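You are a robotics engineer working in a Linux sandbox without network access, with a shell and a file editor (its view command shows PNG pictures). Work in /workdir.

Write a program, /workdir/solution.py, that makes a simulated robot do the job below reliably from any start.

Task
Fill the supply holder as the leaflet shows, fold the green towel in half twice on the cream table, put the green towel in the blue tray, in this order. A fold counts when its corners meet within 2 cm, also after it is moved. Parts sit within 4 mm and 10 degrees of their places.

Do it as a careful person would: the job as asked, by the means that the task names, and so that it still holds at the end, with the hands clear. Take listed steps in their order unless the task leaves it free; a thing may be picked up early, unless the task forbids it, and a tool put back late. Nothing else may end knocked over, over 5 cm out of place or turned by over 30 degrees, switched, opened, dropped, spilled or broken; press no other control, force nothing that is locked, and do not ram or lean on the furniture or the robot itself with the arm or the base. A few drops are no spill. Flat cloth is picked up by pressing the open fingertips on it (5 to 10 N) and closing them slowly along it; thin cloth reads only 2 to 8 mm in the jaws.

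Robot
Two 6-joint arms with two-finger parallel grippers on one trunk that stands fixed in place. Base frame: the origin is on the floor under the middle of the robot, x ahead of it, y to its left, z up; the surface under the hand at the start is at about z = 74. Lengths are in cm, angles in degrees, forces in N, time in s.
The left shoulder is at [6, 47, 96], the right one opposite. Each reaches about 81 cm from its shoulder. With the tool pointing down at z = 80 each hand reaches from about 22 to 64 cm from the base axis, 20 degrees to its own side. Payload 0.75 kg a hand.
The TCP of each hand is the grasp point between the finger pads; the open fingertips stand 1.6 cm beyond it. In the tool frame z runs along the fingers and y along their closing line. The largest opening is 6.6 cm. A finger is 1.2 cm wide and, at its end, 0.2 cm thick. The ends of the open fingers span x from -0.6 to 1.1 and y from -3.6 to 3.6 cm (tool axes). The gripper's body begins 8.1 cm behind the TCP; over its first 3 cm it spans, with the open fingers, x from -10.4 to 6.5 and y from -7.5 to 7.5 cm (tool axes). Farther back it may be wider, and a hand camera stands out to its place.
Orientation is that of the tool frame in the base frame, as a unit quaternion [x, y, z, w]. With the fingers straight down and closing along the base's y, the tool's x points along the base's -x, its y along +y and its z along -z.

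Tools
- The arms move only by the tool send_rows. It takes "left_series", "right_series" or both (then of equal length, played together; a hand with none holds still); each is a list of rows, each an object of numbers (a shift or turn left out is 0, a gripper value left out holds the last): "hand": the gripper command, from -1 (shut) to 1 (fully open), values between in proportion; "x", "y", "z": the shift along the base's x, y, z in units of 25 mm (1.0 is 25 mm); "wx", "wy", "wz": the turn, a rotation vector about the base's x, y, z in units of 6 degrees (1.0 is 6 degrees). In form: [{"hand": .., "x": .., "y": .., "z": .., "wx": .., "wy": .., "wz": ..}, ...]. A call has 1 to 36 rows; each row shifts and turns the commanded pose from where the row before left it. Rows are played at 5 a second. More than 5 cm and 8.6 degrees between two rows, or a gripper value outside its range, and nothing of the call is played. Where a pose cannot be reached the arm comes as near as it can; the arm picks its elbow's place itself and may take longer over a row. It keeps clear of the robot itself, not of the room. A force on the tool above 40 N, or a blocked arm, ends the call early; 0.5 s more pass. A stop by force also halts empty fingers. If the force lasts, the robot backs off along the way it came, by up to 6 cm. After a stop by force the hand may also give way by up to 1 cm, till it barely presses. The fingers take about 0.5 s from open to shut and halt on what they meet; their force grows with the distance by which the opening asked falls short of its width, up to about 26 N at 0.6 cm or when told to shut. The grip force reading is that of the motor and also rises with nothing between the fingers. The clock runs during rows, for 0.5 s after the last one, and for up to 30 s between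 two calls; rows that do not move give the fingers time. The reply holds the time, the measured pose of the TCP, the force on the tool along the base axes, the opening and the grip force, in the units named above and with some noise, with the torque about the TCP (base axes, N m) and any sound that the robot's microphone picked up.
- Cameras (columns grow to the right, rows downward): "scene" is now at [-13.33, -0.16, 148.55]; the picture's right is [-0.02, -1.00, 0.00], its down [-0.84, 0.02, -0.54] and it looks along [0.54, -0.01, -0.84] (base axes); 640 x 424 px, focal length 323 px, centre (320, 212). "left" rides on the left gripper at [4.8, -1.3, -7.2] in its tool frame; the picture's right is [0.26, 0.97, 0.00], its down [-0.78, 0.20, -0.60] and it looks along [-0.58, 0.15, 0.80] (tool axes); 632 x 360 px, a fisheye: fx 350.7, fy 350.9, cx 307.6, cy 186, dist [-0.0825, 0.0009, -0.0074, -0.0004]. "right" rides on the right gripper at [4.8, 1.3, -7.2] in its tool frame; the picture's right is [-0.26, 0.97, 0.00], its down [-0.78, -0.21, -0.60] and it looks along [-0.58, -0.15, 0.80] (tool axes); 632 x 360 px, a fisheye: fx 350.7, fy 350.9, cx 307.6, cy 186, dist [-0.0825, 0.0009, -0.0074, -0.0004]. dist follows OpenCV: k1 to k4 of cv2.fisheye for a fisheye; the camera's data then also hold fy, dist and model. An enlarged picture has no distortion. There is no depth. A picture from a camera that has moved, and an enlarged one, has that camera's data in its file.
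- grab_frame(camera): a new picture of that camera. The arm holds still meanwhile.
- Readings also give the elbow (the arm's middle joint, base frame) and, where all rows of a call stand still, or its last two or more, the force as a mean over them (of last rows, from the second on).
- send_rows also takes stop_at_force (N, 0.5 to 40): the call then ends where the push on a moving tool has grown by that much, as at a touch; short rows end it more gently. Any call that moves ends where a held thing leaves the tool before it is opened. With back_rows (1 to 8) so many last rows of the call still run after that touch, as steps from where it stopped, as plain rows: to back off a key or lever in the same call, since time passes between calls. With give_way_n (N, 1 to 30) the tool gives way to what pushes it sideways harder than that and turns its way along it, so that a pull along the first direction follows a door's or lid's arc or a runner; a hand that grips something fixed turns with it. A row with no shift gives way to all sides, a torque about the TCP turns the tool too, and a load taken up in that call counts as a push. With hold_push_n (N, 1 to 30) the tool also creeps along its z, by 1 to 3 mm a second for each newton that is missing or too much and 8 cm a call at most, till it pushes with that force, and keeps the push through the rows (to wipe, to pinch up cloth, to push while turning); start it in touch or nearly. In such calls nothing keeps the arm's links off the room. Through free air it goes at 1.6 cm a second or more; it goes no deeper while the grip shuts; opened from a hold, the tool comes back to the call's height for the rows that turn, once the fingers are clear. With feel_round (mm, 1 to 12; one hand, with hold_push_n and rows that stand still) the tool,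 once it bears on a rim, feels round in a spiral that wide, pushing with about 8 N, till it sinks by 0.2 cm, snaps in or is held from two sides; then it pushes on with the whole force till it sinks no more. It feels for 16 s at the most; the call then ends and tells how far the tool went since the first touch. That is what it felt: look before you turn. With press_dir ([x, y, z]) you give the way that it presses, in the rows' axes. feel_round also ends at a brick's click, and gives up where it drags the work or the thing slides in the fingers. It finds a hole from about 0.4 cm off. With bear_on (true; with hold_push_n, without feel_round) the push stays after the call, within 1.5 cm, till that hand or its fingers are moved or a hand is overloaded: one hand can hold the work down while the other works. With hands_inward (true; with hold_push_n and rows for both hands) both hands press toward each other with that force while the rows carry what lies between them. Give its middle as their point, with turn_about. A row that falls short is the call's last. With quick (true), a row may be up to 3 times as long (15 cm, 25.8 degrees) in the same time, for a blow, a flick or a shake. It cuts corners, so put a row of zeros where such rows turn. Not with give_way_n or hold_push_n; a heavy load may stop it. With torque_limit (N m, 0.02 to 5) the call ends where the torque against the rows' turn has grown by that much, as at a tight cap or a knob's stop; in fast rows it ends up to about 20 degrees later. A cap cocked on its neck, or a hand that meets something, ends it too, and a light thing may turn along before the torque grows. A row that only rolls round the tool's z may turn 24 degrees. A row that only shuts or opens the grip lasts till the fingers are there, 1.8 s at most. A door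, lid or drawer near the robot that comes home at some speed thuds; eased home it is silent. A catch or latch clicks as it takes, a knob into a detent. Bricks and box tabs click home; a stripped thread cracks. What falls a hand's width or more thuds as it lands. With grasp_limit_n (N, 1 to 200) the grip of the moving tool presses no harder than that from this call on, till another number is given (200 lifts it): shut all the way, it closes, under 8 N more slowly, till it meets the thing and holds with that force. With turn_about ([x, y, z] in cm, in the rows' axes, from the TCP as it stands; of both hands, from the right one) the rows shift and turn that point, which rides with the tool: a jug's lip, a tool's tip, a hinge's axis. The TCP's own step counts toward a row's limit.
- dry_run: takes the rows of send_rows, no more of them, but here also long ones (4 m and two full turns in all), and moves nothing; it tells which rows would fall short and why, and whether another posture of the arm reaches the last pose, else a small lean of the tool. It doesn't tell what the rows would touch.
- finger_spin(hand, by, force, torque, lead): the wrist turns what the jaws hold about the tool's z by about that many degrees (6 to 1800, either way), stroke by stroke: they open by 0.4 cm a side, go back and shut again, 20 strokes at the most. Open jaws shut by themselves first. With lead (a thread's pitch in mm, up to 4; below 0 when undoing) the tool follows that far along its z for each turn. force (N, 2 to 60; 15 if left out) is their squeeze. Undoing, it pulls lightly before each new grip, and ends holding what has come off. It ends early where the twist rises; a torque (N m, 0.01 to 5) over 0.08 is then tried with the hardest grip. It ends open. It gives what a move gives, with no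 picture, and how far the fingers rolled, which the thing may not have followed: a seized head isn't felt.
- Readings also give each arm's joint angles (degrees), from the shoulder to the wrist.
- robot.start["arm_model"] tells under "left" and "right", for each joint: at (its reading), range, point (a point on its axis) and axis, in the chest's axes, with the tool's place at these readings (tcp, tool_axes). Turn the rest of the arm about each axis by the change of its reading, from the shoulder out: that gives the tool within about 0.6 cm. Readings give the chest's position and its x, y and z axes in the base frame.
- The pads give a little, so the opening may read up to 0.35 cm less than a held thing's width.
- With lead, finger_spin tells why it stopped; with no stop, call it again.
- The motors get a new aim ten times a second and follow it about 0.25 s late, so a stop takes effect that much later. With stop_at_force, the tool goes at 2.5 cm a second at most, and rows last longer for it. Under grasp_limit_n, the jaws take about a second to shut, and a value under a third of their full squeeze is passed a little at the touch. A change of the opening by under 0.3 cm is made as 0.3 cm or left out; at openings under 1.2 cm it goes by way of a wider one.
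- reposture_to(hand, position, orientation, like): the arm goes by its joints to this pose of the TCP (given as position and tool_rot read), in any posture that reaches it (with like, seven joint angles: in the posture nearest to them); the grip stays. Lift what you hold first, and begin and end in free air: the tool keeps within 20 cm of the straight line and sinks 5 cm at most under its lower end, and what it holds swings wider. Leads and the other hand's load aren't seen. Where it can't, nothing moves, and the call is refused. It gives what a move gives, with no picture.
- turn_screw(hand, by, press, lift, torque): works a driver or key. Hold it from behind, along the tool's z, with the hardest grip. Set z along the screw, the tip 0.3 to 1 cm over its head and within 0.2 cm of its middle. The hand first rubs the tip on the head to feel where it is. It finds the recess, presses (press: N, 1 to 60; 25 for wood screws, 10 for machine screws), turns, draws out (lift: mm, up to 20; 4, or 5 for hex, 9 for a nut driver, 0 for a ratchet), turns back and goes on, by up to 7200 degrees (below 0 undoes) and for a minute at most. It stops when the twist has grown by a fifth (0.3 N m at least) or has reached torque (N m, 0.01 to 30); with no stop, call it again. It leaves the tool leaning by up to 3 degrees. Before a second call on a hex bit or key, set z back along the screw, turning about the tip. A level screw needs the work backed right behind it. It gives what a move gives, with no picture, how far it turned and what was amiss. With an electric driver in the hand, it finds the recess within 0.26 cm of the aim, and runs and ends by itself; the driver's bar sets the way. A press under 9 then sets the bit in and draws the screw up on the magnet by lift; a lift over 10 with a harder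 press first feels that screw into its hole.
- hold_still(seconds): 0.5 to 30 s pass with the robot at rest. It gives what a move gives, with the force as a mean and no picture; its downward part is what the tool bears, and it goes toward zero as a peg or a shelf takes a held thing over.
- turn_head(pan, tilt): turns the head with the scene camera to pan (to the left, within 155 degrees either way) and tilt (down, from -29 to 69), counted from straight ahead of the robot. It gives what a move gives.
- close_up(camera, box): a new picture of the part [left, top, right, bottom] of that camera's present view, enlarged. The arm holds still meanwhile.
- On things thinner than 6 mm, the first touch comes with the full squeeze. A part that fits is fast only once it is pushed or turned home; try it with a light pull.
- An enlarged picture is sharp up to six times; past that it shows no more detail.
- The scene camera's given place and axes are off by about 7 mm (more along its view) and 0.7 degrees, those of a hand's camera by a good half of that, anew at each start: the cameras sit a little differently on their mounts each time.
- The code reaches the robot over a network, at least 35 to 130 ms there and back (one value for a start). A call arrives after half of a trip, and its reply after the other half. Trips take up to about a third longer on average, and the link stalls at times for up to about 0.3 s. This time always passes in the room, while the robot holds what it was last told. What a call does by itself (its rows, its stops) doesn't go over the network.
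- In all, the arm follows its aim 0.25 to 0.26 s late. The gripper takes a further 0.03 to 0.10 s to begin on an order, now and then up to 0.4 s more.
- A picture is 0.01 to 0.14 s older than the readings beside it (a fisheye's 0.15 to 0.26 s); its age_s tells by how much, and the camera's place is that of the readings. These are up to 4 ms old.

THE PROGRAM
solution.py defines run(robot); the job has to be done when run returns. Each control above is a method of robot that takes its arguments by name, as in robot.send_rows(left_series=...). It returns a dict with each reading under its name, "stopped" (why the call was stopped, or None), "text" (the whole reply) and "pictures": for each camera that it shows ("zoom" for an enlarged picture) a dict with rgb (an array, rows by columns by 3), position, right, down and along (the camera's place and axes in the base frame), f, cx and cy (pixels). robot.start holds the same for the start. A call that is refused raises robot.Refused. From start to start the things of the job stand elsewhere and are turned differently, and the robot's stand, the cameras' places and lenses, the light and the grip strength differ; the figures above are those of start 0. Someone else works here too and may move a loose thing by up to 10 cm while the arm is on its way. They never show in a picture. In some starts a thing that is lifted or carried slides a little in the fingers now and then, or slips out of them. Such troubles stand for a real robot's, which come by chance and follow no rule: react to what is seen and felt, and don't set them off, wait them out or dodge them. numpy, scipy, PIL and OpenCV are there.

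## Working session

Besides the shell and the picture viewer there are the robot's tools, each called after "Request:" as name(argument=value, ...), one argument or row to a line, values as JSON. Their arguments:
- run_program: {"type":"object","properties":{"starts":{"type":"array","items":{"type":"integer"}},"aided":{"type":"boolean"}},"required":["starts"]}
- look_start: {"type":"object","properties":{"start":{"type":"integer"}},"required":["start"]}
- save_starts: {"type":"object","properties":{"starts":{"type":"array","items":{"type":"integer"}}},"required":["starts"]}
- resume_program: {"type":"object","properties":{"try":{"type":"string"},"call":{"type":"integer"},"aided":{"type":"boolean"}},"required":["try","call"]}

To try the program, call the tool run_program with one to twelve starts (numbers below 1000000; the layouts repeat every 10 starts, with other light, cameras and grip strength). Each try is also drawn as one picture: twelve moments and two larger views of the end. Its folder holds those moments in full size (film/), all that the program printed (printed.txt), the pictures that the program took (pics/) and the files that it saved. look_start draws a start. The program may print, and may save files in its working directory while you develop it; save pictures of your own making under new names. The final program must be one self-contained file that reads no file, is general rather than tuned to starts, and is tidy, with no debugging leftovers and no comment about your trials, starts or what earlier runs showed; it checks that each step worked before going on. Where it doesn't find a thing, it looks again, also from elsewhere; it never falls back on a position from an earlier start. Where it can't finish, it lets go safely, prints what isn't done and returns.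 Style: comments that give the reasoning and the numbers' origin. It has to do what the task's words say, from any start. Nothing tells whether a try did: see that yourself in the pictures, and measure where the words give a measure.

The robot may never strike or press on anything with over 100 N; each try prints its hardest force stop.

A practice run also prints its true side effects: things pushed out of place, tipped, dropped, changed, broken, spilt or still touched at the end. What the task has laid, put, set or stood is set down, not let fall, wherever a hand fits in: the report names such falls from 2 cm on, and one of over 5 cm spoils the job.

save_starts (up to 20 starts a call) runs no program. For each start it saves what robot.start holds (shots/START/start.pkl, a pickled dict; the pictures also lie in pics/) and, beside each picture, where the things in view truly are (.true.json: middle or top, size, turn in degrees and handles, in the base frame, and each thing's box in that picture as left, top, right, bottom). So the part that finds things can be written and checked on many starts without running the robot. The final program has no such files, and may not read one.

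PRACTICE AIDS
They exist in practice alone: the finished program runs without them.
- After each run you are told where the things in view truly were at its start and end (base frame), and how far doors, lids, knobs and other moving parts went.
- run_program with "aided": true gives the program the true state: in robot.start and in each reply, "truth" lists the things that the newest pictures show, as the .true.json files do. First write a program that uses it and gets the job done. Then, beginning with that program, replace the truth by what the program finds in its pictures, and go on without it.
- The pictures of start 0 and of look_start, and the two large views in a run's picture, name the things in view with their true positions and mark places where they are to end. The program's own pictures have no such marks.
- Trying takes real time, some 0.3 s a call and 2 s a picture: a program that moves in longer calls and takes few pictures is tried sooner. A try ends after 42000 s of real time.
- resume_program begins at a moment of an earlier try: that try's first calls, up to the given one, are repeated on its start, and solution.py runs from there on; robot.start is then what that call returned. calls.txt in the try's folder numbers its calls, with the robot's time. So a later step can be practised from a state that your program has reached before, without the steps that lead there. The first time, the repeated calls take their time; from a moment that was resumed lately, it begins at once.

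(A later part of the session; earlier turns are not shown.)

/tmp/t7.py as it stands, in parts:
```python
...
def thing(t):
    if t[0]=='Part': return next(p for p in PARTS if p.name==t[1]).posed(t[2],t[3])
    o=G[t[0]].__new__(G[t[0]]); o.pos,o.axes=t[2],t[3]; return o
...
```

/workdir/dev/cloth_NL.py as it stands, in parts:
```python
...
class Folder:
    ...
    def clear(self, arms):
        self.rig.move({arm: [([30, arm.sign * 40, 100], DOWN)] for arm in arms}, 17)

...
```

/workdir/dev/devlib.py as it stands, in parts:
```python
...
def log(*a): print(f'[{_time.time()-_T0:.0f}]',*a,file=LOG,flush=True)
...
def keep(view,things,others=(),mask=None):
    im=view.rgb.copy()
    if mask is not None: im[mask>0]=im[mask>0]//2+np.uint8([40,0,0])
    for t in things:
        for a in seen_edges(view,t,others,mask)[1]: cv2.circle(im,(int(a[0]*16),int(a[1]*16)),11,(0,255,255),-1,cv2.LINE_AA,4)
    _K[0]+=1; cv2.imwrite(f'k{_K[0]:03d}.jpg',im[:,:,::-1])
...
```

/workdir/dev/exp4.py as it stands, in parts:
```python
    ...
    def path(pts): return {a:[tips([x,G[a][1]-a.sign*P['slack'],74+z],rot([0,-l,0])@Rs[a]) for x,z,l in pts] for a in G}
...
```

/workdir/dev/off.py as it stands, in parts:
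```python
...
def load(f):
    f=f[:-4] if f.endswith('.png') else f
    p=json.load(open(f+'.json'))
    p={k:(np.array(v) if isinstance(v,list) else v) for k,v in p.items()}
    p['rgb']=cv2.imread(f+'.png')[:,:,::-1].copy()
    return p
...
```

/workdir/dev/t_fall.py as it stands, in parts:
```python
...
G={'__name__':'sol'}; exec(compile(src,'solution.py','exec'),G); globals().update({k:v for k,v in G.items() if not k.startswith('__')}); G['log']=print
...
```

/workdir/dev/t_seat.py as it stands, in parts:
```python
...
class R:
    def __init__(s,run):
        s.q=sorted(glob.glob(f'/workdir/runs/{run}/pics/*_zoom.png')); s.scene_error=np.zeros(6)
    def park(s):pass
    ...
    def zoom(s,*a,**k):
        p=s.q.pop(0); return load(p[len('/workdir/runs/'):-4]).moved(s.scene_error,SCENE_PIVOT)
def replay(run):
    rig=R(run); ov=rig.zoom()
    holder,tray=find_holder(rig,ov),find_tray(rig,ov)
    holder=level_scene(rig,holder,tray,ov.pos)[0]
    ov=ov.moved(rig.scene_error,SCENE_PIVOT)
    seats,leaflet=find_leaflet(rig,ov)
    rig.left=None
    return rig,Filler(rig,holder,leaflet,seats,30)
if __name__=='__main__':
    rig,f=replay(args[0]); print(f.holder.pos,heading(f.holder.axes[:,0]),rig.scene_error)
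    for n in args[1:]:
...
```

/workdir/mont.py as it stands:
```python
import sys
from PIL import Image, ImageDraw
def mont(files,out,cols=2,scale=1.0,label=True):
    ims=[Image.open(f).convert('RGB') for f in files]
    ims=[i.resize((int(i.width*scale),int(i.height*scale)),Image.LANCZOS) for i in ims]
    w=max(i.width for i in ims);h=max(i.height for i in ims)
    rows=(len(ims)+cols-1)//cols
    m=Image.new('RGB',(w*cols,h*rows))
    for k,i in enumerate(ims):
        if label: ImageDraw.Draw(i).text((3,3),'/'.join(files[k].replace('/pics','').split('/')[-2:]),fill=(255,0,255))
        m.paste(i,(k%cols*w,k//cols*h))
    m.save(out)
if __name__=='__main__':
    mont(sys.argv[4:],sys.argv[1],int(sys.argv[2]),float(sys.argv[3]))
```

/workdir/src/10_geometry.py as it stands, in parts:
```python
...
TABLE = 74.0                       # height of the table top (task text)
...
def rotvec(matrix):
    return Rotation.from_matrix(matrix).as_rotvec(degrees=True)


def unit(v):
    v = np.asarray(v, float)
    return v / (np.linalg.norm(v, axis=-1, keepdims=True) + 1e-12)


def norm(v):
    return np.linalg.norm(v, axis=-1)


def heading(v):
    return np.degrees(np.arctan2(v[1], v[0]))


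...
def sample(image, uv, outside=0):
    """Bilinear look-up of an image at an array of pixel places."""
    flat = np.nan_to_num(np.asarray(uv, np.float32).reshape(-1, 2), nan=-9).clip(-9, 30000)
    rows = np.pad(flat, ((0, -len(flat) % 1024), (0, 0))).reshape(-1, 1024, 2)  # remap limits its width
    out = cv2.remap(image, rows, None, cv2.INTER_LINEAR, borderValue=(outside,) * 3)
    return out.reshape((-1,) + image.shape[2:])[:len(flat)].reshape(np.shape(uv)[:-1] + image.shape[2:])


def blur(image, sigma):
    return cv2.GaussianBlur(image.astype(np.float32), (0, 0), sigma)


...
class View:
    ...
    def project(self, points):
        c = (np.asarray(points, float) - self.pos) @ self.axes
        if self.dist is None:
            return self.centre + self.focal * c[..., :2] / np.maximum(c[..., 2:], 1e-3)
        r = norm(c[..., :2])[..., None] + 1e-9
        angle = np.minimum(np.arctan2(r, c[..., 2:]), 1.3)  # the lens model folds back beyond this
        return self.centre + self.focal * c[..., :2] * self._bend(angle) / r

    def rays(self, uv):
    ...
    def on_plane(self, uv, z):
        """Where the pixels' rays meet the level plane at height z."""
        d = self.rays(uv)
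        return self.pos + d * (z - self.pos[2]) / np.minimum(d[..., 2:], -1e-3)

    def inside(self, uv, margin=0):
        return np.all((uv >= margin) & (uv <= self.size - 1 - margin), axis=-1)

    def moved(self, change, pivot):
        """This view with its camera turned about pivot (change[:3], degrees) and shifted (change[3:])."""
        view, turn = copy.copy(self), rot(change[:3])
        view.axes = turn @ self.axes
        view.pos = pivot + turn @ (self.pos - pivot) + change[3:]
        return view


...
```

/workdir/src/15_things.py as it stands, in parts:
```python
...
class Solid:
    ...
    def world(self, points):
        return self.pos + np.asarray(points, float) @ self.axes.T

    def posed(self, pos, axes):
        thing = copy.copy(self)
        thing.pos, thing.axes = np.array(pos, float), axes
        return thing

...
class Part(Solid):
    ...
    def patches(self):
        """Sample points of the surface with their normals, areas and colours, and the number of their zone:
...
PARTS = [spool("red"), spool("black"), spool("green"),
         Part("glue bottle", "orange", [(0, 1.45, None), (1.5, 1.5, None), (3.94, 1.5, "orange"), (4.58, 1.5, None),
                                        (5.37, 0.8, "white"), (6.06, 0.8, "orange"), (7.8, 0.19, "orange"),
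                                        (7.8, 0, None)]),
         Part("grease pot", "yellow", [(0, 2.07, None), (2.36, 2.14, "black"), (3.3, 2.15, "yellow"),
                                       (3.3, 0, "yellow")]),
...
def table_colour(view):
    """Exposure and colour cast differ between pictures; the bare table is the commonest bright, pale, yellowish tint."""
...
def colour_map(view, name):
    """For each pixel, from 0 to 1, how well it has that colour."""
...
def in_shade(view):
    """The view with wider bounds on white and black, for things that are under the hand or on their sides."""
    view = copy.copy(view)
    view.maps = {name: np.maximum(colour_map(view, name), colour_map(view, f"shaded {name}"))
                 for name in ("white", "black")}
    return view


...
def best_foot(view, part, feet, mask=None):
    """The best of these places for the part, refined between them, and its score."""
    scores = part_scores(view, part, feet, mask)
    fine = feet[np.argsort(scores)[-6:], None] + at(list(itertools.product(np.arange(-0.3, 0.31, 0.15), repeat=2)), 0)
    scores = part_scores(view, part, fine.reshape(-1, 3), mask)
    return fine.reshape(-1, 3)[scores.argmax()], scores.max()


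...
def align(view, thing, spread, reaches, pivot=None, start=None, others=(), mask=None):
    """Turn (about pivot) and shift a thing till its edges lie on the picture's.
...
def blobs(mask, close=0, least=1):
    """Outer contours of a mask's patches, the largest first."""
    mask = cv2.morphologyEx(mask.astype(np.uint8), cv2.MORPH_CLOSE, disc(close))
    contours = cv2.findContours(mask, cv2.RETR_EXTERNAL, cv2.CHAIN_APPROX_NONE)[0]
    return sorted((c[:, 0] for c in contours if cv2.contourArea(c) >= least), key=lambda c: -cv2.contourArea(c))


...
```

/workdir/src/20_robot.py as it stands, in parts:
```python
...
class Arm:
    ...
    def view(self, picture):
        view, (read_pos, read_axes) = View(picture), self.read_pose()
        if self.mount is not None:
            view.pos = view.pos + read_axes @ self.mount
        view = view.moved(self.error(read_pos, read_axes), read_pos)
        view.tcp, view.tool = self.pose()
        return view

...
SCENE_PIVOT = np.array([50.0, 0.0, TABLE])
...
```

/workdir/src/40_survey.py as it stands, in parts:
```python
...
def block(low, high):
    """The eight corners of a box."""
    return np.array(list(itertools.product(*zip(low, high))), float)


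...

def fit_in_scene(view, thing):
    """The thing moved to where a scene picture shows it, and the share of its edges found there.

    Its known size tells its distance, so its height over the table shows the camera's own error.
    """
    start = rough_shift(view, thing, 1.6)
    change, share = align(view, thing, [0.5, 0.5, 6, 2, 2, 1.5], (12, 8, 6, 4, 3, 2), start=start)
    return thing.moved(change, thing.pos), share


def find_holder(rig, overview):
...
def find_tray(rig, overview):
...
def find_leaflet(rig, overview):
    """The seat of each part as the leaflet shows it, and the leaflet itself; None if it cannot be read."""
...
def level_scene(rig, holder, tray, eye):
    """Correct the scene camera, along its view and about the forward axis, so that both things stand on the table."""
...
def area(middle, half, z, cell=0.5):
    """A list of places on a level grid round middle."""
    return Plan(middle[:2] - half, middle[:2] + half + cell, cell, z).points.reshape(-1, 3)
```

```bash
cd /workdir && cat > /tmp/t20.py <<'EOF'
import sys; sys.argv=sys.argv[:1]
exec(open('/workdir/dev/t_seat.py').read().split("if __name__=='__main__':\n    rig")[0])
import glob
for s in range(440,450):
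    run=f'096_start{s}'
    rig,f=replay(run); print(run,f.holder.pos.round(2),round(heading(f.holder.axes[:,0]),2))
    for p in sorted(glob.glob(f'/workdir/runs/{run}/pics/*_zoom.png'))[1:]:
        v=load(p[len('/workdir/runs/'):-4]).moved(rig.scene_error,SCENE_PIVOT)
        if not v.inside(v.project(f.holder.world(block([0,-10,0],[12,10,2])))).all() or v.focal[0]<1200: continue
        ch,sh=align(v,f.holder,[0,0,5,1,1,0],(12,8,6,4,3,2),f.holder.world([6,0,0]))
        print('   ',os.path.basename(p),ch[[2,3,4]].round(2),round(sh,2))
        if s==447 and os.path.basename(p)[:3] in('007','013','097','193'): keep(v,[f.holder])
        if int(os.path.basename(p)[:3])>260: break
EOF
python3 /tmp/t20.py; ls /tmp/mock
```

```text
096_start440 [49.56 36.07 74.  ] -0.2
    007_zoom.png [ 0.1  -0.01  0.  ] 0.87
    181_zoom.png [ 0.15 -0.03 -0.  ] 0.52
096_start441 [49.87 36.2  74.  ] 0.05
    007_zoom.png [ 0.09 -0.01  0.01] 0.88
    181_zoom.png [ 0.16 -0.05  0.  ] 0.5
096_start442 [50.67 37.01 74.  ] 0.71
    007_zoom.png [-0.08  0.02 -0.01] 0.79
    196_zoom.png [-0.03  0.03 -0.01] 0.47
096_start443 [50.1  35.75 74.  ] -0.29
    007_zoom.png [0.09 0.02 0.02] 0.87
    149_zoom.png [ 0.15 -0.    0.01] 0.64
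    197_zoom.png [ 0.17 -0.    0.01] 0.51
096_start444 [48.59 37.16 74.  ] -0.57
    007_zoom.png [0.12 0.05 0.03] 0.89
    183_zoom.png [0.17 0.07 0.04] 0.49
096_start445 [48.45 35.6  74.  ] -0.62
    007_zoom.png [0.   0.02 0.  ] 0.84
    099_zoom.png [-0.   -0.01 -0.02] 0.71
    198_zoom.png [ 0.06 -0.   -0.01] 0.46
cal.pkl
log.txt
rec.pkl
scn.pklTraceback (most recent call last):
  File "/tmp/t20.py", line 6, in <module>
    rig,f=replay(run); print(run,f.holder.pos.round(2),round(heading(f.holder.axes[:,0]),2))
          ~~~~~~^^^^^
  File "<string>", line 18, in replay
TypeError: cannot unpack non-iterable NoneType object
```

```bash
cd /workdir && sed -i 's/for s in range(440,450)/for s in (447,448,449)/' /tmp/t20.py && python3 /tmp/t20.py; ls /tmp/mock; head -40 runs/096_start446/calls.txt | tr '\n' ';'; ls runs/096_start446/pics | grep png | head -24 | tr '\n' ' '
```

```text
096_start447 [58.07 38.71 74.  ] 0.38
    007_zoom.png [-2.3  -0.11 -0.16] 0.48
    097_zoom.png [-2.38 -0.14 -0.24] 0.42
    193_zoom.png [-2.36 -0.14 -0.4 ] 0.33
    202_zoom.png [-2.37 -0.14 -0.41] 0.36
    224_zoom.png [-2.38 -0.14 -0.25] 0.34
    258_zoom.png [-2.38 -0.14 -0.38] 0.32
    278_zoom.png [-2.39 -0.14 -0.38] 0.36
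096_start448 [49.52 36.05 74.  ] -0.1
    007_zoom.png [0.1  0.02 0.01] 0.93
    072_zoom.png [ 0.11 -0.    0.  ] 0.83
    100_zoom.png [ 0.12 -0.    0.  ] 0.75
    111_zoom.png [ 0.12 -0.    0.  ] 0.75
    207_zoom.png [ 0.15 -0.    0.01] 0.53
    231_zoom.png [ 0.15 -0.    0.01] 0.59
096_start449 [48.16 37.14 74.  ] 0.23
    007_zoom.png [0.08 0.05 0.03] 0.88
    069_zoom.png [0.08 0.03 0.01] 0.76
    097_zoom.png [0.07 0.03 0.01] 0.83
    137_zoom.png [0.08 0.03 0.02] 0.77
    234_zoom.png [0.11 0.03 0.02] 0.51
cal.pkl
k001.jpg
k002.jpg
k003.jpg
log.txt
rec.pkl
scn.pkl
1 3.8 s send_rows;2 4.9 s turn_head;3 6.0 s hold_still;4 6.0 s grab_frame;5 6.1 s close_up;6 6.3 s close_up;7 6.7 s close_up;8 6.9 s close_up;9 8.1 s send_rows;10 9.2 s turn_head;11 10.2 s hold_still;12 10.3 s grab_frame;13 10.3 s close_up;14 10.5 s close_up;15 11.7 s send_rows;16 12.9 s turn_head;17 13.9 s hold_still;18 14.0 s grab_frame;19 14.1 s close_up;20 14.3 s close_up;21 15.7 s turn_head;22 16.7 s hold_still;23 16.8 s grab_frame;24 16.9 s close_up;25 27.1 s close_up;26 27.3 s close_up;27 31.1 s send_rows;28 32.2 s hold_still;29 32.2 s grab_frame;30 33.2 s send_rows;31 34.3 s hold_still;32 34.3 s grab_frame;33 35.4 s hold_still;34 35.5 s grab_frame;35 35.5 s close_up;36 39.9 s send_rows;37 40.9 s hold_still;38 41.0 s grab_frame;39 43.9 s send_rows;40 45.0 s hold_still;000_left.png 000_right.png 000_scene.png 005_scene.png 006_zoom.png 007_zoom.png 008_zoom.png 009_zoom.png 013_scene.png 014_zoom.png 015_zoom.png 019_scene.png 020_zoom.png 021_zoom.png 024_scene.png 025_zoom.png 026_zoom.png 028_zoom.png 032_left.png 035_left.png 037_left.png 038_zoom.png 042_left.png 046_left.png 
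```

```bash
cd /workdir && python3 mont.py /tmp/m.png 2 1.0 /tmp/mock/k001.jpg /tmp/mock/k003.jpg runs/096_start447/pics/006_zoom.png runs/096_start447/pics/007_zoom.png runs/096_start446/pics/006_zoom.png runs/096_start446/pics/009_zoom.png runs/096_start446/pics/015_zoom.png runs/096_start446/pics/021_zoom.png
```

```text
(no output)
```

View /tmp/m.png

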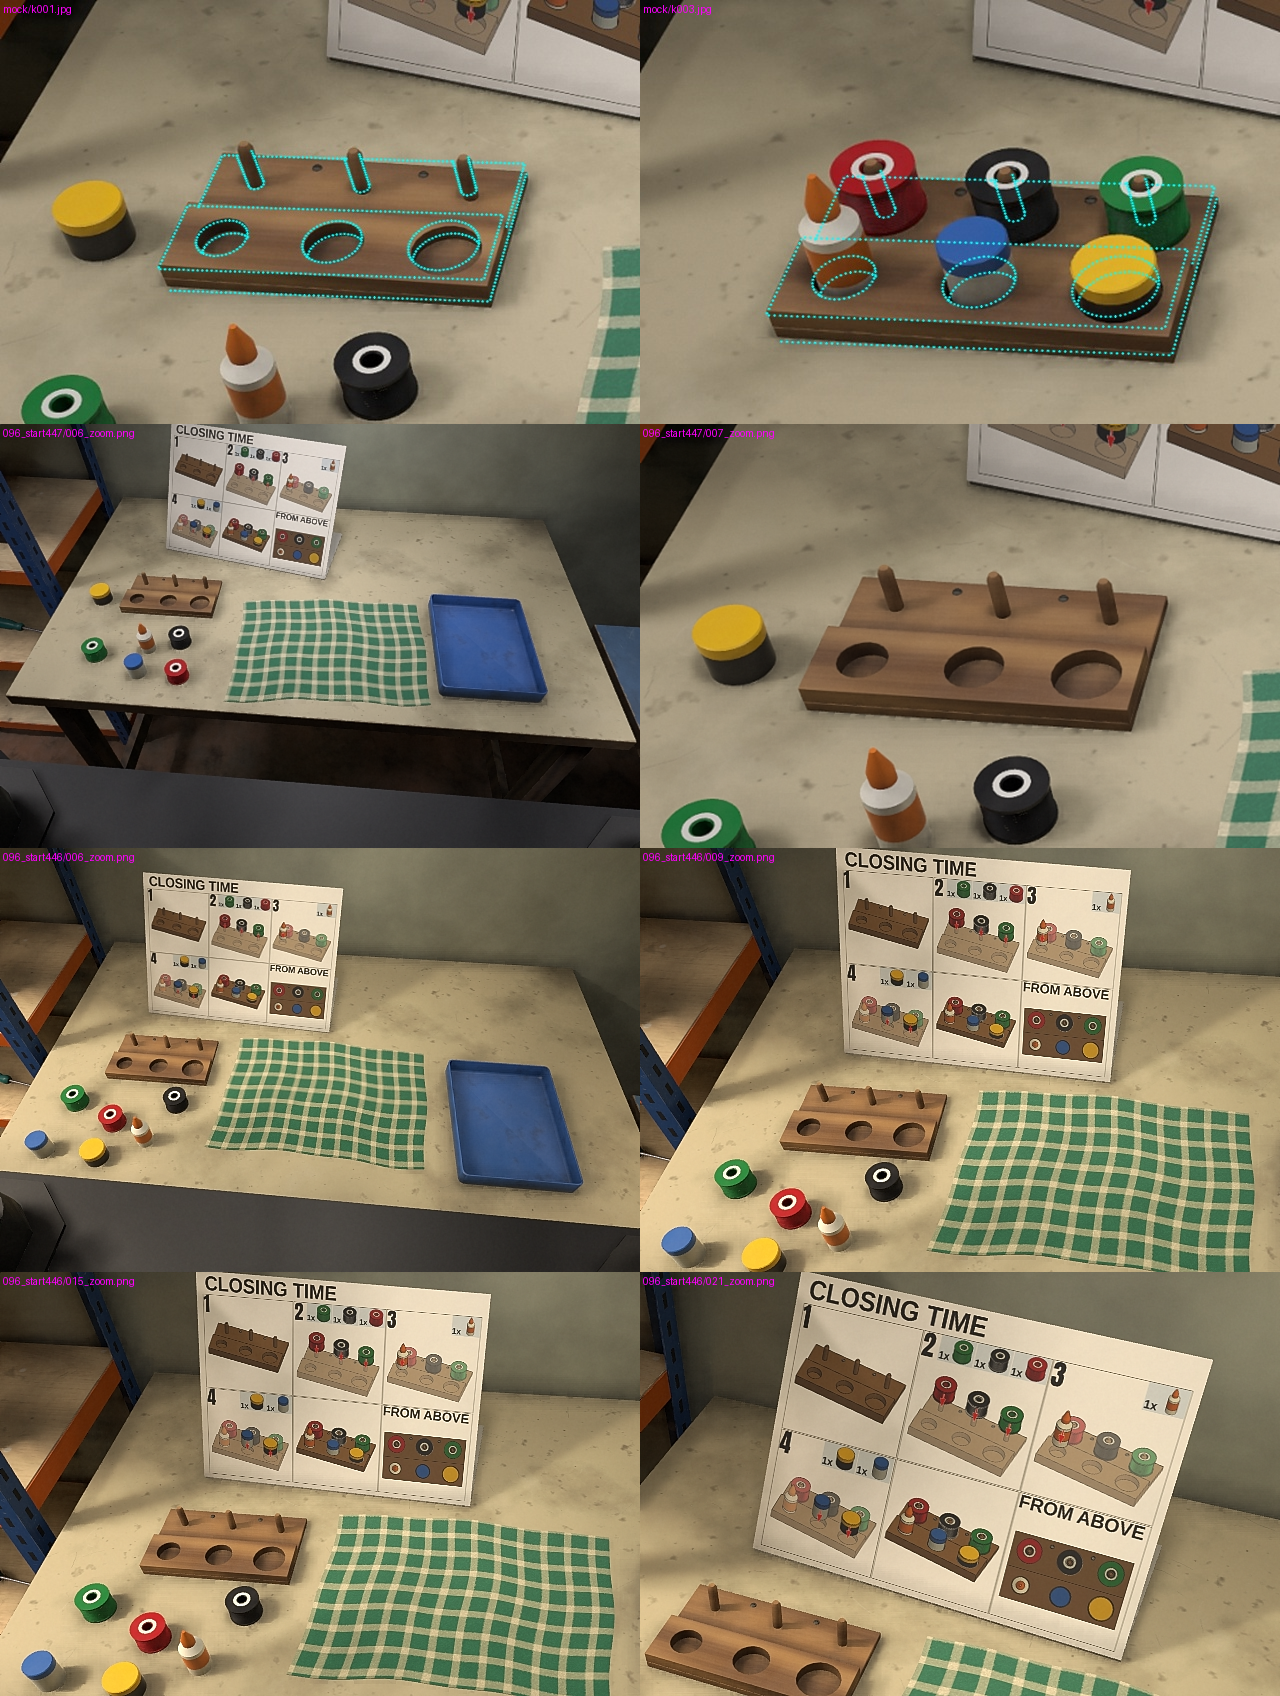

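```bash
cd /workdir && cat > /tmp/t21.py <<'EOF'
import sys; sys.argv=sys.argv[:1]
exec(open('/workdir/dev/t_seat.py').read().split("if __name__=='__main__':\n    rig")[0])
import glob
o=G['fit_in_scene']
def fs(view,thing):
    t,s=o(view,thing); print('   fit',type(thing).__name__,'from',thing.pos.round(2),round(heading(thing.axes[:,0]),1),'to',t.pos.round(2),rotvec(t.axes).round(2),round(s,2)); keep(view,[t]); return t,s
G['fit_in_scene']=fs
rig,f=replay('096_start447')
EOF
python3 /tmp/t21.py; python3 mont.py /tmp/m.png 2 1.0 /tmp/mock/k00*.jpg
```

```text
   fit Holder from [56.4 37.6 74. ] 0.0 to [58.77 38.64 71.64] [0.5  0.64 0.36] 0.88
   fit Holder from [68.4 37.6 74. ] -180.0 to [67.67 37.74 74.27] [   0.11    0.45 -179.83] 0.28
   fit Tray from [ 52.95 -30.05  74.  ] 0.0 to [ 52.68 -29.02  74.35] [0.33 0.48 0.42] 0.51
```

View /tmp/m.png

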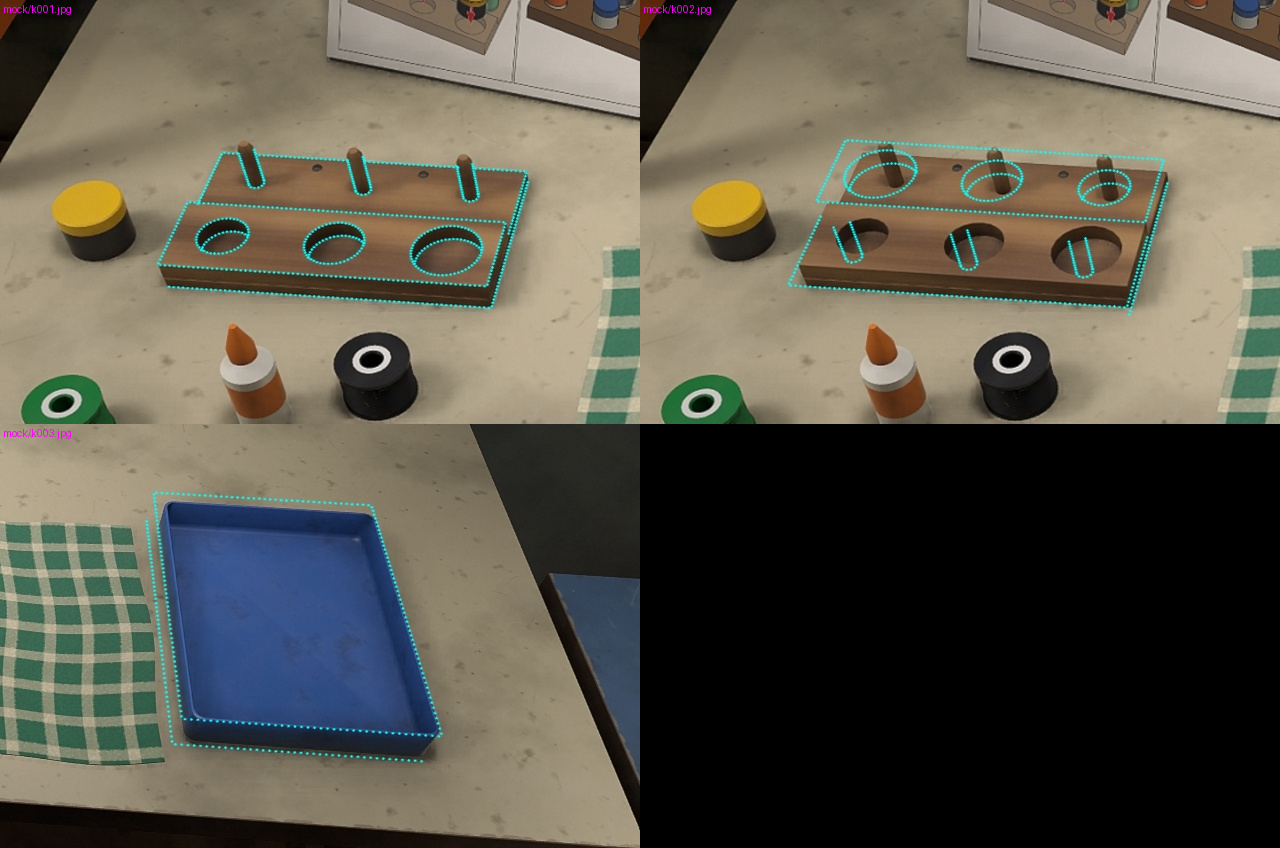

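```bash
cd /workdir && cat > /tmp/t22.py <<'EOF'
import sys; part=int(sys.argv[1]); sys.argv=sys.argv[:1]
exec(open('/workdir/dev/t_seat.py').read().split("if __name__=='__main__':\n    rig")[0])
import glob
G['keep']=lambda *a,**k:None
o=G['fit_in_scene']; rec=[]
def fs(view,thing):
    t,s=o(view,thing); rec.append((t,s,view)); return t,s
G['fit_in_scene']=fs
seen={}
for d in sorted(glob.glob('/workdir/runs/0[6-9]*_start*')):
    if all(os.path.exists(f'{d}/pics/{n}_zoom.png') for n in ('006','007','008','009')): seen[int(d.split('start')[1])]=os.path.basename(d)
for s,run in sorted(seen.items())[part::2]:
    rec.clear(); rig=R(run); ov=rig.zoom()
    try:
        holder=find_holder(rig,ov); hs=max(rec,key=lambda r:r[1]); rec.clear(); tray=find_tray(rig,ov); ts=max(r[1] for r in rec)
        h2=level_scene(rig,holder,tray,ov.pos)[0]
        v=hs[2].moved(rig.scene_error,SCENE_PIVOT)
        ch,sh=align(v,h2,[0,0,5,1,1,0],(8,6,4,3,2),h2.world([6,0,0]))
        lf=find_leaflet(rig,ov.moved(rig.scene_error,SCENE_PIVOT))
        print(run,'h %.2f z %.1f'%(hs[1],holder.pos[2]),'t %.2f z %.1f'%(ts,tray.pos[2]),'roll %.2f'%rig.scene_error[0],'refit',ch[[2,3,4]].round(2),round(sh,2),'leaflet',lf is not None,flush=True)
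    except Exception as e: print(run,'EXC',repr(e),flush=True)
EOF
(OMP_NUM_THREADS=1 python3 /tmp/t22.py 0 > /tmp/a0.txt &  OMP_NUM_THREADS=1 python3 /tmp/t22.py 1 > /tmp/a1.txt; wait); cat /tmp/a0.txt /tmp/a1.txt | wc -l; cat /tmp/a0.txt /tmp/a1.txt | sort -k7 -n | head -14; echo; grep -h -v 'leaflet True' /tmp/a0.txt /tmp/a1.txt; echo;  cat /tmp/a0.txt /tmp/a1.txt | sort -k3 -n | head -6;  cat /tmp/a0.txt /tmp/a1.txt | sort -k11 -n | sed -n '1,5p;$p'
```

```text
26
096_start447 h 0.88 z 71.6 t 0.51 z 74.3 roll 2.06 refit [-2.29 -0.11 -0.13] 0.46 leaflet True
096_start444 h 0.87 z 73.5 t 0.69 z 72.2 roll -0.93 refit [0.12 0.05 0.03] 0.9 leaflet True
093_start413 h 0.88 z 74.7 t 0.71 z 74.4 roll -0.24 refit [0.07 0.02 0.02] 0.91 leaflet True
095_start418 h 0.90 z 73.7 t 0.72 z 73.8 roll 0.15 refit [0.01 0.02 0.  ] 0.83 leaflet True
096_start443 h 0.87 z 74.3 t 0.72 z 73.8 roll -0.39 refit [0.09 0.02 0.02] 0.87 leaflet True
094_start403 h 0.87 z 73.0 t 0.74 z 72.6 roll -0.34 refit [0.09 0.   0.01] 0.87 leaflet True
094_start414 h 0.88 z 75.3 t 0.74 z 74.1 roll -0.87 refit [0.14 0.02 0.04] 0.8 leaflet True
095_start419 h 0.87 z 72.8 t 0.74 z 72.5 roll -0.22 refit [ 0.1  -0.01  0.  ] 0.85 leaflet True
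096_start449 h 0.89 z 74.0 t 0.74 z 73.1 roll -0.65 refit [0.07 0.05 0.03] 0.89 leaflet True
093_start402 h 0.87 z 74.2 t 0.75 z 73.5 roll -0.55 refit [0.05 0.06 0.03] 0.86 leaflet True
095_start412 h 0.91 z 73.4 t 0.75 z 73.1 roll -0.14 refit [0.06 0.02 0.01] 0.9 leaflet True
095_start415 h 0.91 z 72.6 t 0.75 z 73.1 roll 0.31 refit [ 0.06 -0.04 -0.02] 0.9 leaflet True
096_start441 h 0.89 z 74.3 t 0.75 z 74.0 roll -0.23 refit [ 0.09 -0.01  0.01] 0.89 leaflet True
096_start442 h 0.91 z 72.8 t 0.75 z 73.2 roll 0.41 refit [-0.07  0.02 -0.  ] 0.79 leaflet True

096_start446 h 0.91 z 73.1 t 0.83 z 72.8 roll -0.26 refit [ 0.2  -0.03  0.01] 0.83 leaflet False

093_start402 h 0.87 z 74.2 t 0.75 z 73.5 roll -0.55 refit [0.05 0.06 0.03] 0.86 leaflet True
094_start403 h 0.87 z 73.0 t 0.74 z 72.6 roll -0.34 refit [0.09 0.   0.01] 0.87 leaflet True
095_start419 h 0.87 z 72.8 t 0.74 z 72.5 roll -0.22 refit [ 0.1  -0.01  0.  ] 0.85 leaflet True
096_start443 h 0.87 z 74.3 t 0.72 z 73.8 roll -0.39 refit [0.09 0.02 0.02] 0.87 leaflet True
096_start444 h 0.87 z 73.5 t 0.69 z 72.2 roll -0.93 refit [0.12 0.05 0.03] 0.9 leaflet True
093_start413 h 0.88 z 74.7 t 0.71 z 74.4 roll -0.24 refit [0.07 0.02 0.02] 0.91 leaflet True
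096_start444 h 0.87 z 73.5 t 0.69 z 72.2 roll -0.93 refit [0.12 0.05 0.03] 0.9 leaflet True
094_start414 h 0.88 z 75.3 t 0.74 z 74.1 roll -0.87 refit [0.14 0.02 0.04] 0.8 leaflet True
096_start449 h 0.89 z 74.0 t 0.74 z 73.1 roll -0.65 refit [0.07 0.05 0.03] 0.89 leaflet True
093_start402 h 0.87 z 74.2 t 0.75 z 73.5 roll -0.55 refit [0.05 0.06 0.03] 0.86 leaflet True
096_start443 h 0.87 z 74.3 t 0.72 z 73.8 roll -0.39 refit [0.09 0.02 0.02] 0.87 leaflet True
096_start447 h 0.88 z 71.6 t 0.51 z 74.3 roll 2.06 refit [-2.29 -0.11 -0.13] 0.46 leaflet True
```

```bash
cd /workdir && for r in $(ls runs | cut -c1-3 | sort -u | tail -40); do d=$(ls -d runs/${r}_* | head -1); echo "$r n=$(ls -d runs/${r}_* | wc -l) $(ls $d/pics 2>/dev/null | grep 'zoom.png' | head -5 | tr '\n' ' ')"; done; df -h /workdir | tail -1; ls shots | wc -l
```

```text
057 n=1 
058 n=1 
059 n=4 
060 n=1 
061 n=1 
062 n=8 
063 n=8 
064 n=4 
065 n=8 
066 n=8 
067 n=8 
068 n=4 
069 n=4 
070 n=8 
071 n=8 
072 n=8 
073 n=8 
074 n=8 
075 n=8 
076 n=8 
077 n=8 
078 n=12 
079 n=12 
080 n=12 
081 n=1 
082 n=1 
083 n=1 
084 n=12 
085 n=12 
086 n=12 
087 n=1 
088 n=1 
089 n=1 
090 n=12 
091 n=12 
092 n=4 
093 n=8 006_zoom.png 007_zoom.png 008_zoom.png 009_zoom.png 010_zoom.png 
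094 n=10 006_zoom.png 007_zoom.png 008_zoom.png 009_zoom.png 010_zoom.png 
095 n=6 006_zoom.png 007_zoom.png 008_zoom.png 009_zoom.png 010_zoom.png 
096 n=10 006_zoom.png 007_zoom.png 008_zoom.png 009_zoom.png 010_zoom.png 
/dev/vda        252G  5.3G   76G   7% /
20
```

```bash
cd /workdir && P=runs/096_start447/pics && python3 mont.py /tmp/m.png 4 0.62 $P/252_left.png $P/258_zoom.png $P/262_left.png $P/278_zoom.png $P/279_zoom.png $P/283_left.png $P/288_zoom.png $P/289_zoom.png $P/292_left.png $P/297_left.png $P/313_zoom.png $P/314_zoom.png $P/317_left.png $P/323_zoom.png $P/327_left.png $P/331_left.png $P/348_zoom.png $P/351_left.png $P/358_left.png $P/366_left.png
```

```text
(no output)
```

View /tmp/m.png

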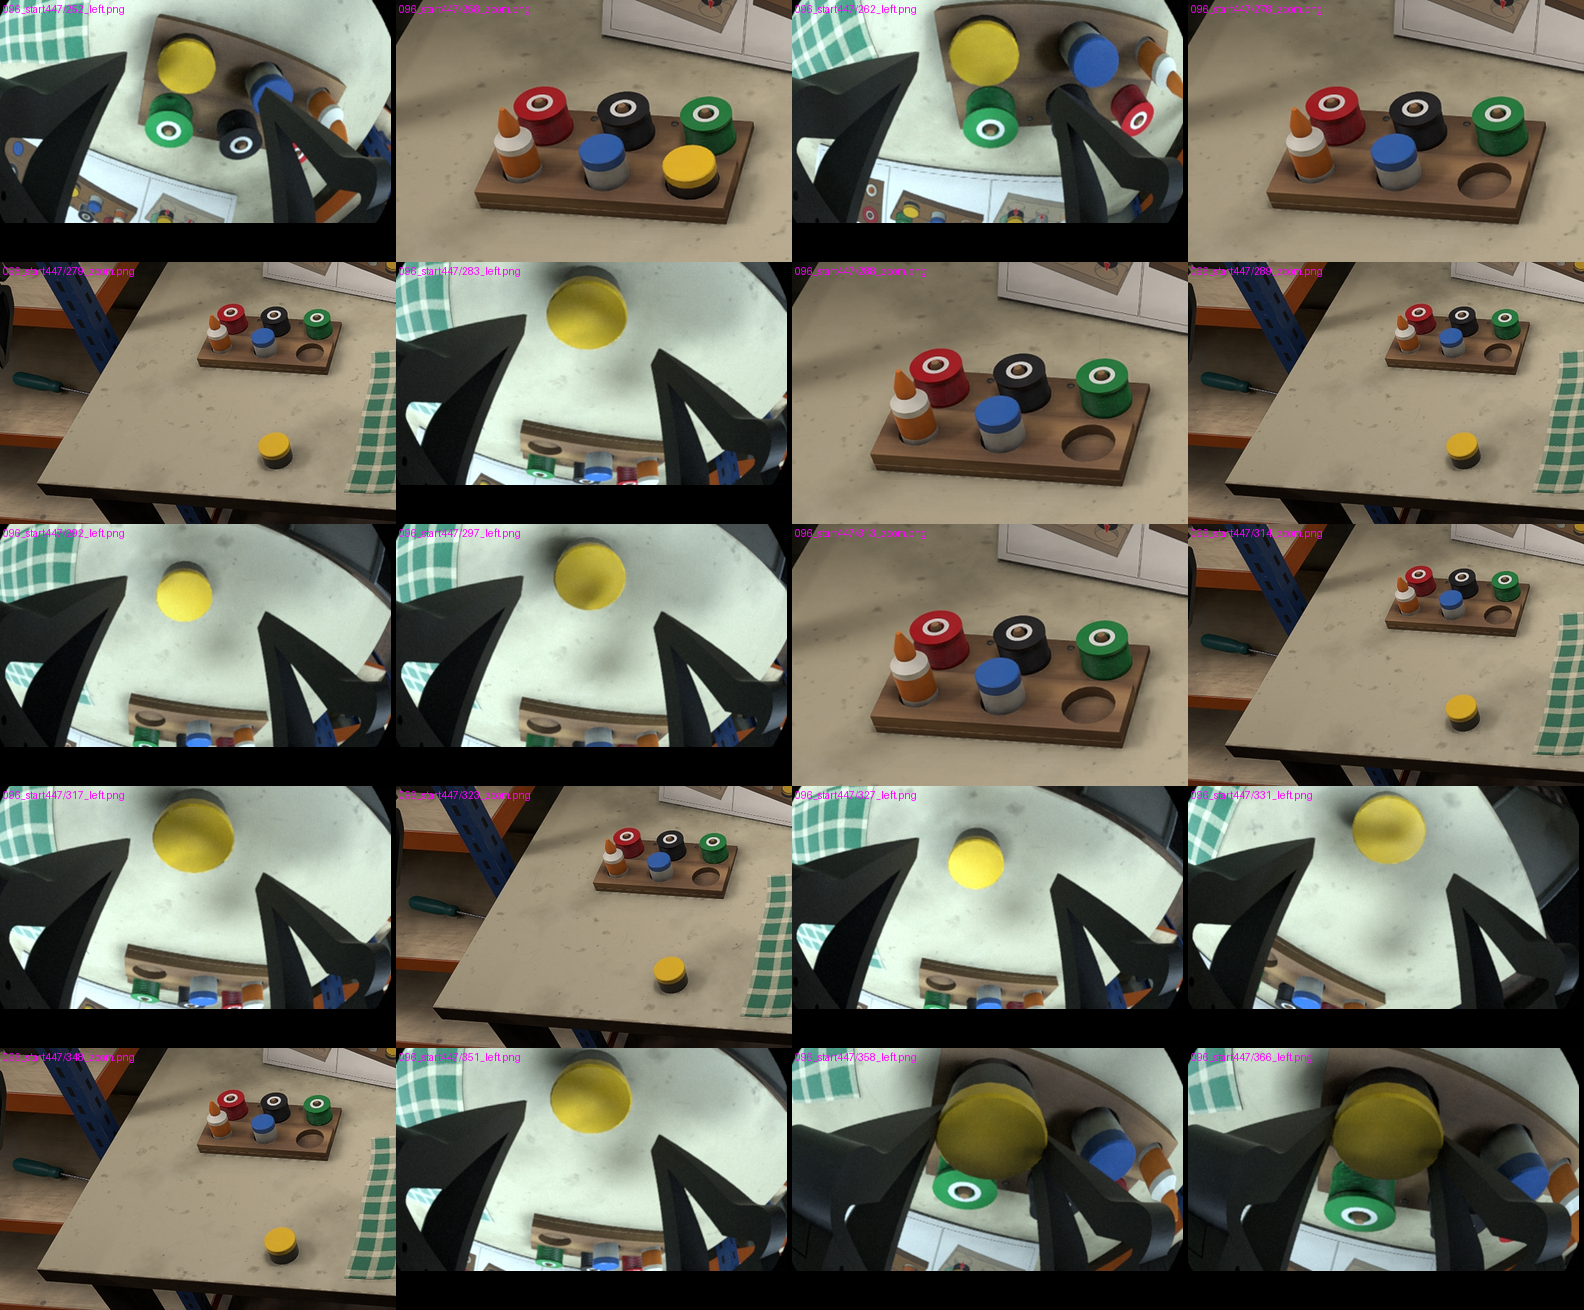

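```bash
cd /workdir && cat > /tmp/t23.py <<'EOF'
import sys; sys.argv=sys.argv[:1]
exec(open('/workdir/dev/t_seat.py').read().split("if __name__=='__main__':\n    rig")[0])
for n in ('283','317','351','292','479','512'):
    v=in_shade(load(f'096_start447/pics/{n}_left')); p=PARTS[4]
    y=colour_map(v,'yellow'); c=blobs(y>0.5)[0].mean(0); xy=v.on_plane(c,TABLE+3.3)
    print(n,'table',table_colour(v),'yellow hsv',v.maps.get('hsv',np.zeros((400,700,3)))[int(c[1]),int(c[0])])
    for z in (73,74,75):
        xy=v.on_plane(c,z+3.3)
        foot,score=best_foot(v,p,area(xy,3,z)); q=p.posed(foot,np.eye(3))
        pts,nr,ar,col,zo=q.patches(); w=q.world(pts); vis=((unit(v.pos-w)*nr).sum(1)>0.15)&v.inside(v.project(w))
        hs=sample(v.maps['hsv'],v.project(w))
        print('  ',z,round(score,2),foot.round(1),[(k,int((vis&(col==k)).sum()),np.median(hs[vis&(col==k)],axis=0).round(2),sample(colour_map(v,k),v.project(w))[vis&(col==k)].mean().round(2)) for k in set(col) if (vis&(col==k)).any()])
EOF
python3 /tmp/t23.py
```

```text
283 table [69.98 75.14 64.62] yellow hsv [42.93  0.73  2.22]
   73 0.43 [41.1 29.7 73. ] [(np.str_('yellow'), 32, array([43.09,  0.76,  1.93], dtype=float32), np.float32(0.81))]
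   74 0.53 [41.2 29.  74. ] [(np.str_('yellow'), 34, array([43.25,  0.75,  1.74], dtype=float32), np.float32(0.78))]
   75 0.73 [40.9 28.7 75. ] [(np.str_('yellow'), 33, array([43.61,  0.75,  1.85], dtype=float32), np.float32(0.79))]
317 table [70.05 74.31 64.74] yellow hsv [43.45  0.72  2.11]
   73 0.44 [41.2 29.3 73. ] [(np.str_('yellow'), 31, array([43.83,  0.75,  1.85], dtype=float32), np.float32(0.83))]
   74 0.56 [41.1 29.4 74. ] [(np.str_('yellow'), 34, array([44.17,  0.75,  1.84], dtype=float32), np.float32(0.78))]
   75 0.73 [40.8 28.7 75. ] [(np.str_('yellow'), 31, array([44.15,  0.75,  1.9 ], dtype=float32), np.float32(0.84))]
351 table [119.1  125.55 112.51] yellow hsv [44.42  0.76  1.24]
   73 0.72 [41.  27.8 73. ] [(np.str_('black'), 6, array([48.66,  0.26,  0.41], dtype=float32), np.float32(0.58)), (np.str_('yellow'), 35, array([44.63,  0.75,  1.28], dtype=float32), np.float32(0.99))]
   74 0.73 [40.6 27.8 74. ] [(np.str_('black'), 6, array([45.87,  0.26,  0.44], dtype=float32), np.float32(0.52)), (np.str_('yellow'), 34, array([44.97,  0.75,  1.31], dtype=float32), np.float32(0.96))]
   75 0.75 [39.5 28.1 75. ] [(np.str_('yellow'), 34, array([44.8 ,  0.75,  1.19], dtype=float32), np.float32(0.79))]
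292 table [58.66 62.46 52.84] yellow hsv [45.61  0.71  3.95]
   73 0.38 [42.  29.5 73. ] [(np.str_('black'), 6, array([40.3 ,  0.19,  1.25], dtype=float32), np.float32(0.0)), (np.str_('yellow'), 34, array([44.8 ,  0.71,  3.87], dtype=float32), np.float32(0.88))]
   74 0.41 [41.4 29.5 74. ] [(np.str_('black'), 6, array([41.72,  0.17,  2.13], dtype=float32), np.float32(0.0)), (np.str_('yellow'), 34, array([44.97,  0.7 ,  3.82], dtype=float32), np.float32(0.88))]
   75 0.43 [40.8 29.2 75. ] [(np.str_('black'), 6, array([40.57,  0.17,  2.47], dtype=float32), np.float32(0.0)), (np.str_('yellow'), 34, array([44.59,  0.7 ,  3.75], dtype=float32), np.float32(0.76))]
479 table [64.64 70.03 60.52] yellow hsv [41.59  0.76  1.82]
   73 0.44 [41.2 29.1 73. ] [(np.str_('yellow'), 30, array([42.62,  0.76,  1.9 ], dtype=float32), np.float32(0.86))]
   74 0.66 [41.4 28.9 74. ] [(np.str_('black'), 1, array([39.53,  0.21,  1.21], dtype=float32), np.float32(0.0)), (np.str_('yellow'), 34, array([42.98,  0.76,  1.77], dtype=float32), np.float32(0.82))]
   75 0.74 [41.1 28.8 75. ] [(np.str_('yellow'), 34, array([42.95,  0.76,  1.85], dtype=float32), np.float32(0.78))]
512 table [72.97 79.37 69.28] yellow hsv [42.3   0.77  1.85]
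   73 0.42 [40.5 29.3 73. ] [(np.str_('yellow'), 28, array([42.4 ,  0.77,  1.69], dtype=float32), np.float32(0.77))]
   74 0.53 [41. 29. 74.] [(np.str_('yellow'), 34, array([42.93,  0.77,  1.61], dtype=float32), np.float32(0.77))]
   75 0.72 [40.8 28.8 75. ] [(np.str_('yellow'), 34, array([42.73,  0.76,  1.75], dtype=float32), np.float32(0.76))]
```

```bash
mkdir -p /workdir/keep && cd /workdir && for d in runs/09[3-6]_*; do n=$(basename $d); [ -d keep/$n ] || (mkdir -p keep/$n && cp -r $d/pics $d/calls.txt $d/printed.txt keep/$n/); done; du -sh keep; cat > /tmp/t24.py <<'EOF'
import sys; sys.argv=sys.argv[:1]
exec(open('/workdir/dev/t_seat.py').read().split("if __name__=='__main__':\n    rig")[0])
import glob
def free(view):
    uv = np.dstack(np.meshgrid(np.arange(0, view.size[0], 4), np.arange(0, view.size[1], 4)))
    rgb = blur(view.rgb, 1.5)[::4, ::4] + 1
    hue, saturation, value = cv2.cvtColor(rgb, cv2.COLOR_RGB2HSV).transpose(2, 0, 1)
    pale = (saturation < 0.46) & (value > 40)
    rgb = rgb[pale & (view.rays(uv)[..., 2] < -0.6)]
    tints = np.log(rgb[:, ::2] / rgb[:, 1:2])
    alike = norm(tints[::len(tints) // 200 + 1, None] - tints) < 0.07
    rgb = rgb[alike[np.argmax(alike @ rgb[:, 1] ** 2)]]
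    return np.median(rgb[rgb[:, 1] >= np.percentile(rgb[:, 1], 30)], axis=0)
hsv=lambda c:cv2.cvtColor(np.float32([[c]]),cv2.COLOR_RGB2HSV)[0,0]
seen={}
for d in sorted(glob.glob('/workdir/runs/09[3-6]_start*')): seen[int(d.split('start')[1])]=d
for s,d in sorted(seen.items()):
    rows=[]
    for p in sorted(glob.glob(d+'/pics/*_left.png')+glob.glob(d+'/pics/*_right.png'))[2:]:
        v=load(p[len('/workdir/runs/'):-4]); a,b=table_colour(v),free(v); rows.append((os.path.basename(p)[:-4],a,b))
    H=np.array([hsv(b) for _,a,b in rows]); bad=[(n,a.round(),b.round()) for n,a,b in rows if abs(np.log(a[1]/b[1]))>0.2]
    print(s,len(rows),'hue',np.percentile(H[:,0],[5,50,95]).round(),'sat',np.percentile(H[:,1],[5,50,95]).round(2),'bad',len(bad),[b[0] for b in bad][:8])
EOF
python3 /tmp/t24.py
```

```text
733M	keep
402 30 hue [43. 44. 51.] sat [0.26 0.29 0.31] bad 0 []
403 36 hue [45. 45. 51.] sat [0.24 0.26 0.28] bad 0 []
404 33 hue [44. 46. 54.] sat [0.19 0.21 0.24] bad 0 []
405 31 hue [40. 41. 57.] sat [0.16 0.22 0.24] bad 0 []
406 37 hue [43. 44. 57.] sat [0.19 0.24 0.25] bad 0 []Traceback (most recent call last):
  File "/tmp/t24.py", line 20, in <module>
    v=load(p[len('/workdir/runs/'):-4]); a,b=table_colour(v),free(v); rows.append((os.path.basename(p)[:-4],a,b))
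                                                             ~~~~^^^
  File "/tmp/t24.py", line 12, in free
    rgb = rgb[alike[np.argmax(alike @ rgb[:, 1] ** 2)]]
                    ~~~~~~~~~^^^^^^^^^^^^^^^^^^^^^^^^
    return _wrapfunc(a, 'argmax', axis=axis, out=out, **kwds)
    return bound(*args, **kwds)
ValueError: attempt to get argmax of an empty sequence
```

```bash
cd /workdir && sed -i 's/^    tints = np.log(rgb\[:, ::2\] \/ rgb\[:, 1:2\])$/    if len(rgb)<60: return 160*CREAM\n&/' /tmp/t24.py && python3 /tmp/t24.py
```

```text
402 30 hue [43. 44. 51.] sat [0.26 0.29 0.31] bad 0 []
403 36 hue [45. 45. 51.] sat [0.24 0.26 0.28] bad 0 []
404 33 hue [44. 46. 54.] sat [0.19 0.21 0.24] bad 0 []
405 31 hue [40. 41. 57.] sat [0.16 0.22 0.24] bad 0 []
406 37 hue [43. 44. 57.] sat [0.19 0.24 0.25] bad 0 []
408 39 hue [43. 44. 51.] sat [0.23 0.25 0.27] bad 0 []
409 28 hue [ 68.  77. 108.] sat [0.11 0.11 0.15] bad 0 []
410 35 hue [38. 40. 45.] sat [0.24 0.26 0.29] bad 0 []
411 36 hue [44. 44. 56.] sat [0.19 0.23 0.25] bad 0 []
412 36 hue [41. 43. 53.] sat [0.18 0.22 0.25] bad 0 []
413 35 hue [39. 40. 43.] sat [0.24 0.26 0.28] bad 0 []
414 39 hue [40. 41. 49.] sat [0.23 0.26 0.28] bad 0 []
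415 34 hue [49. 51. 63.] sat [0.21 0.23 0.25] bad 0 []
417 28 hue [36. 37. 47.] sat [0.23 0.28 0.3 ] bad 0 []
418 38 hue [41. 41. 45.] sat [0.26 0.29 0.31] bad 0 []
419 34 hue [49. 50. 63.] sat [0.18 0.2  0.24] bad 0 []
440 31 hue [42. 43. 83.] sat [0.16 0.23 0.26] bad 0 []
441 32 hue [48. 52. 70.] sat [0.18 0.2  0.25] bad 0 []
442 31 hue [44. 45. 63.] sat [0.18 0.23 0.25] bad 0 []
443 32 hue [47. 48. 67.] sat [0.21 0.23 0.27] bad 0 []
444 31 hue [41. 42. 70.] sat [0.24 0.29 0.32] bad 0 []
445 32 hue [39. 41. 61.] sat [0.21 0.26 0.3 ] bad 0 []
446 32 hue [38. 39. 54.] sat [0.27 0.32 0.35] bad 0 []
447 61 hue [111. 122. 138.] sat [0.08 0.08 0.13] bad 58 ['017_left', '020_left', '022_left', '027_left', '031_left', '038_left', '061_left', '068_left']
448 38 hue [48. 55. 67.] sat [0.16 0.19 0.26] bad 0 []
449 38 hue [40. 41. 61.] sat [0.2  0.27 0.29] bad 0 []
```

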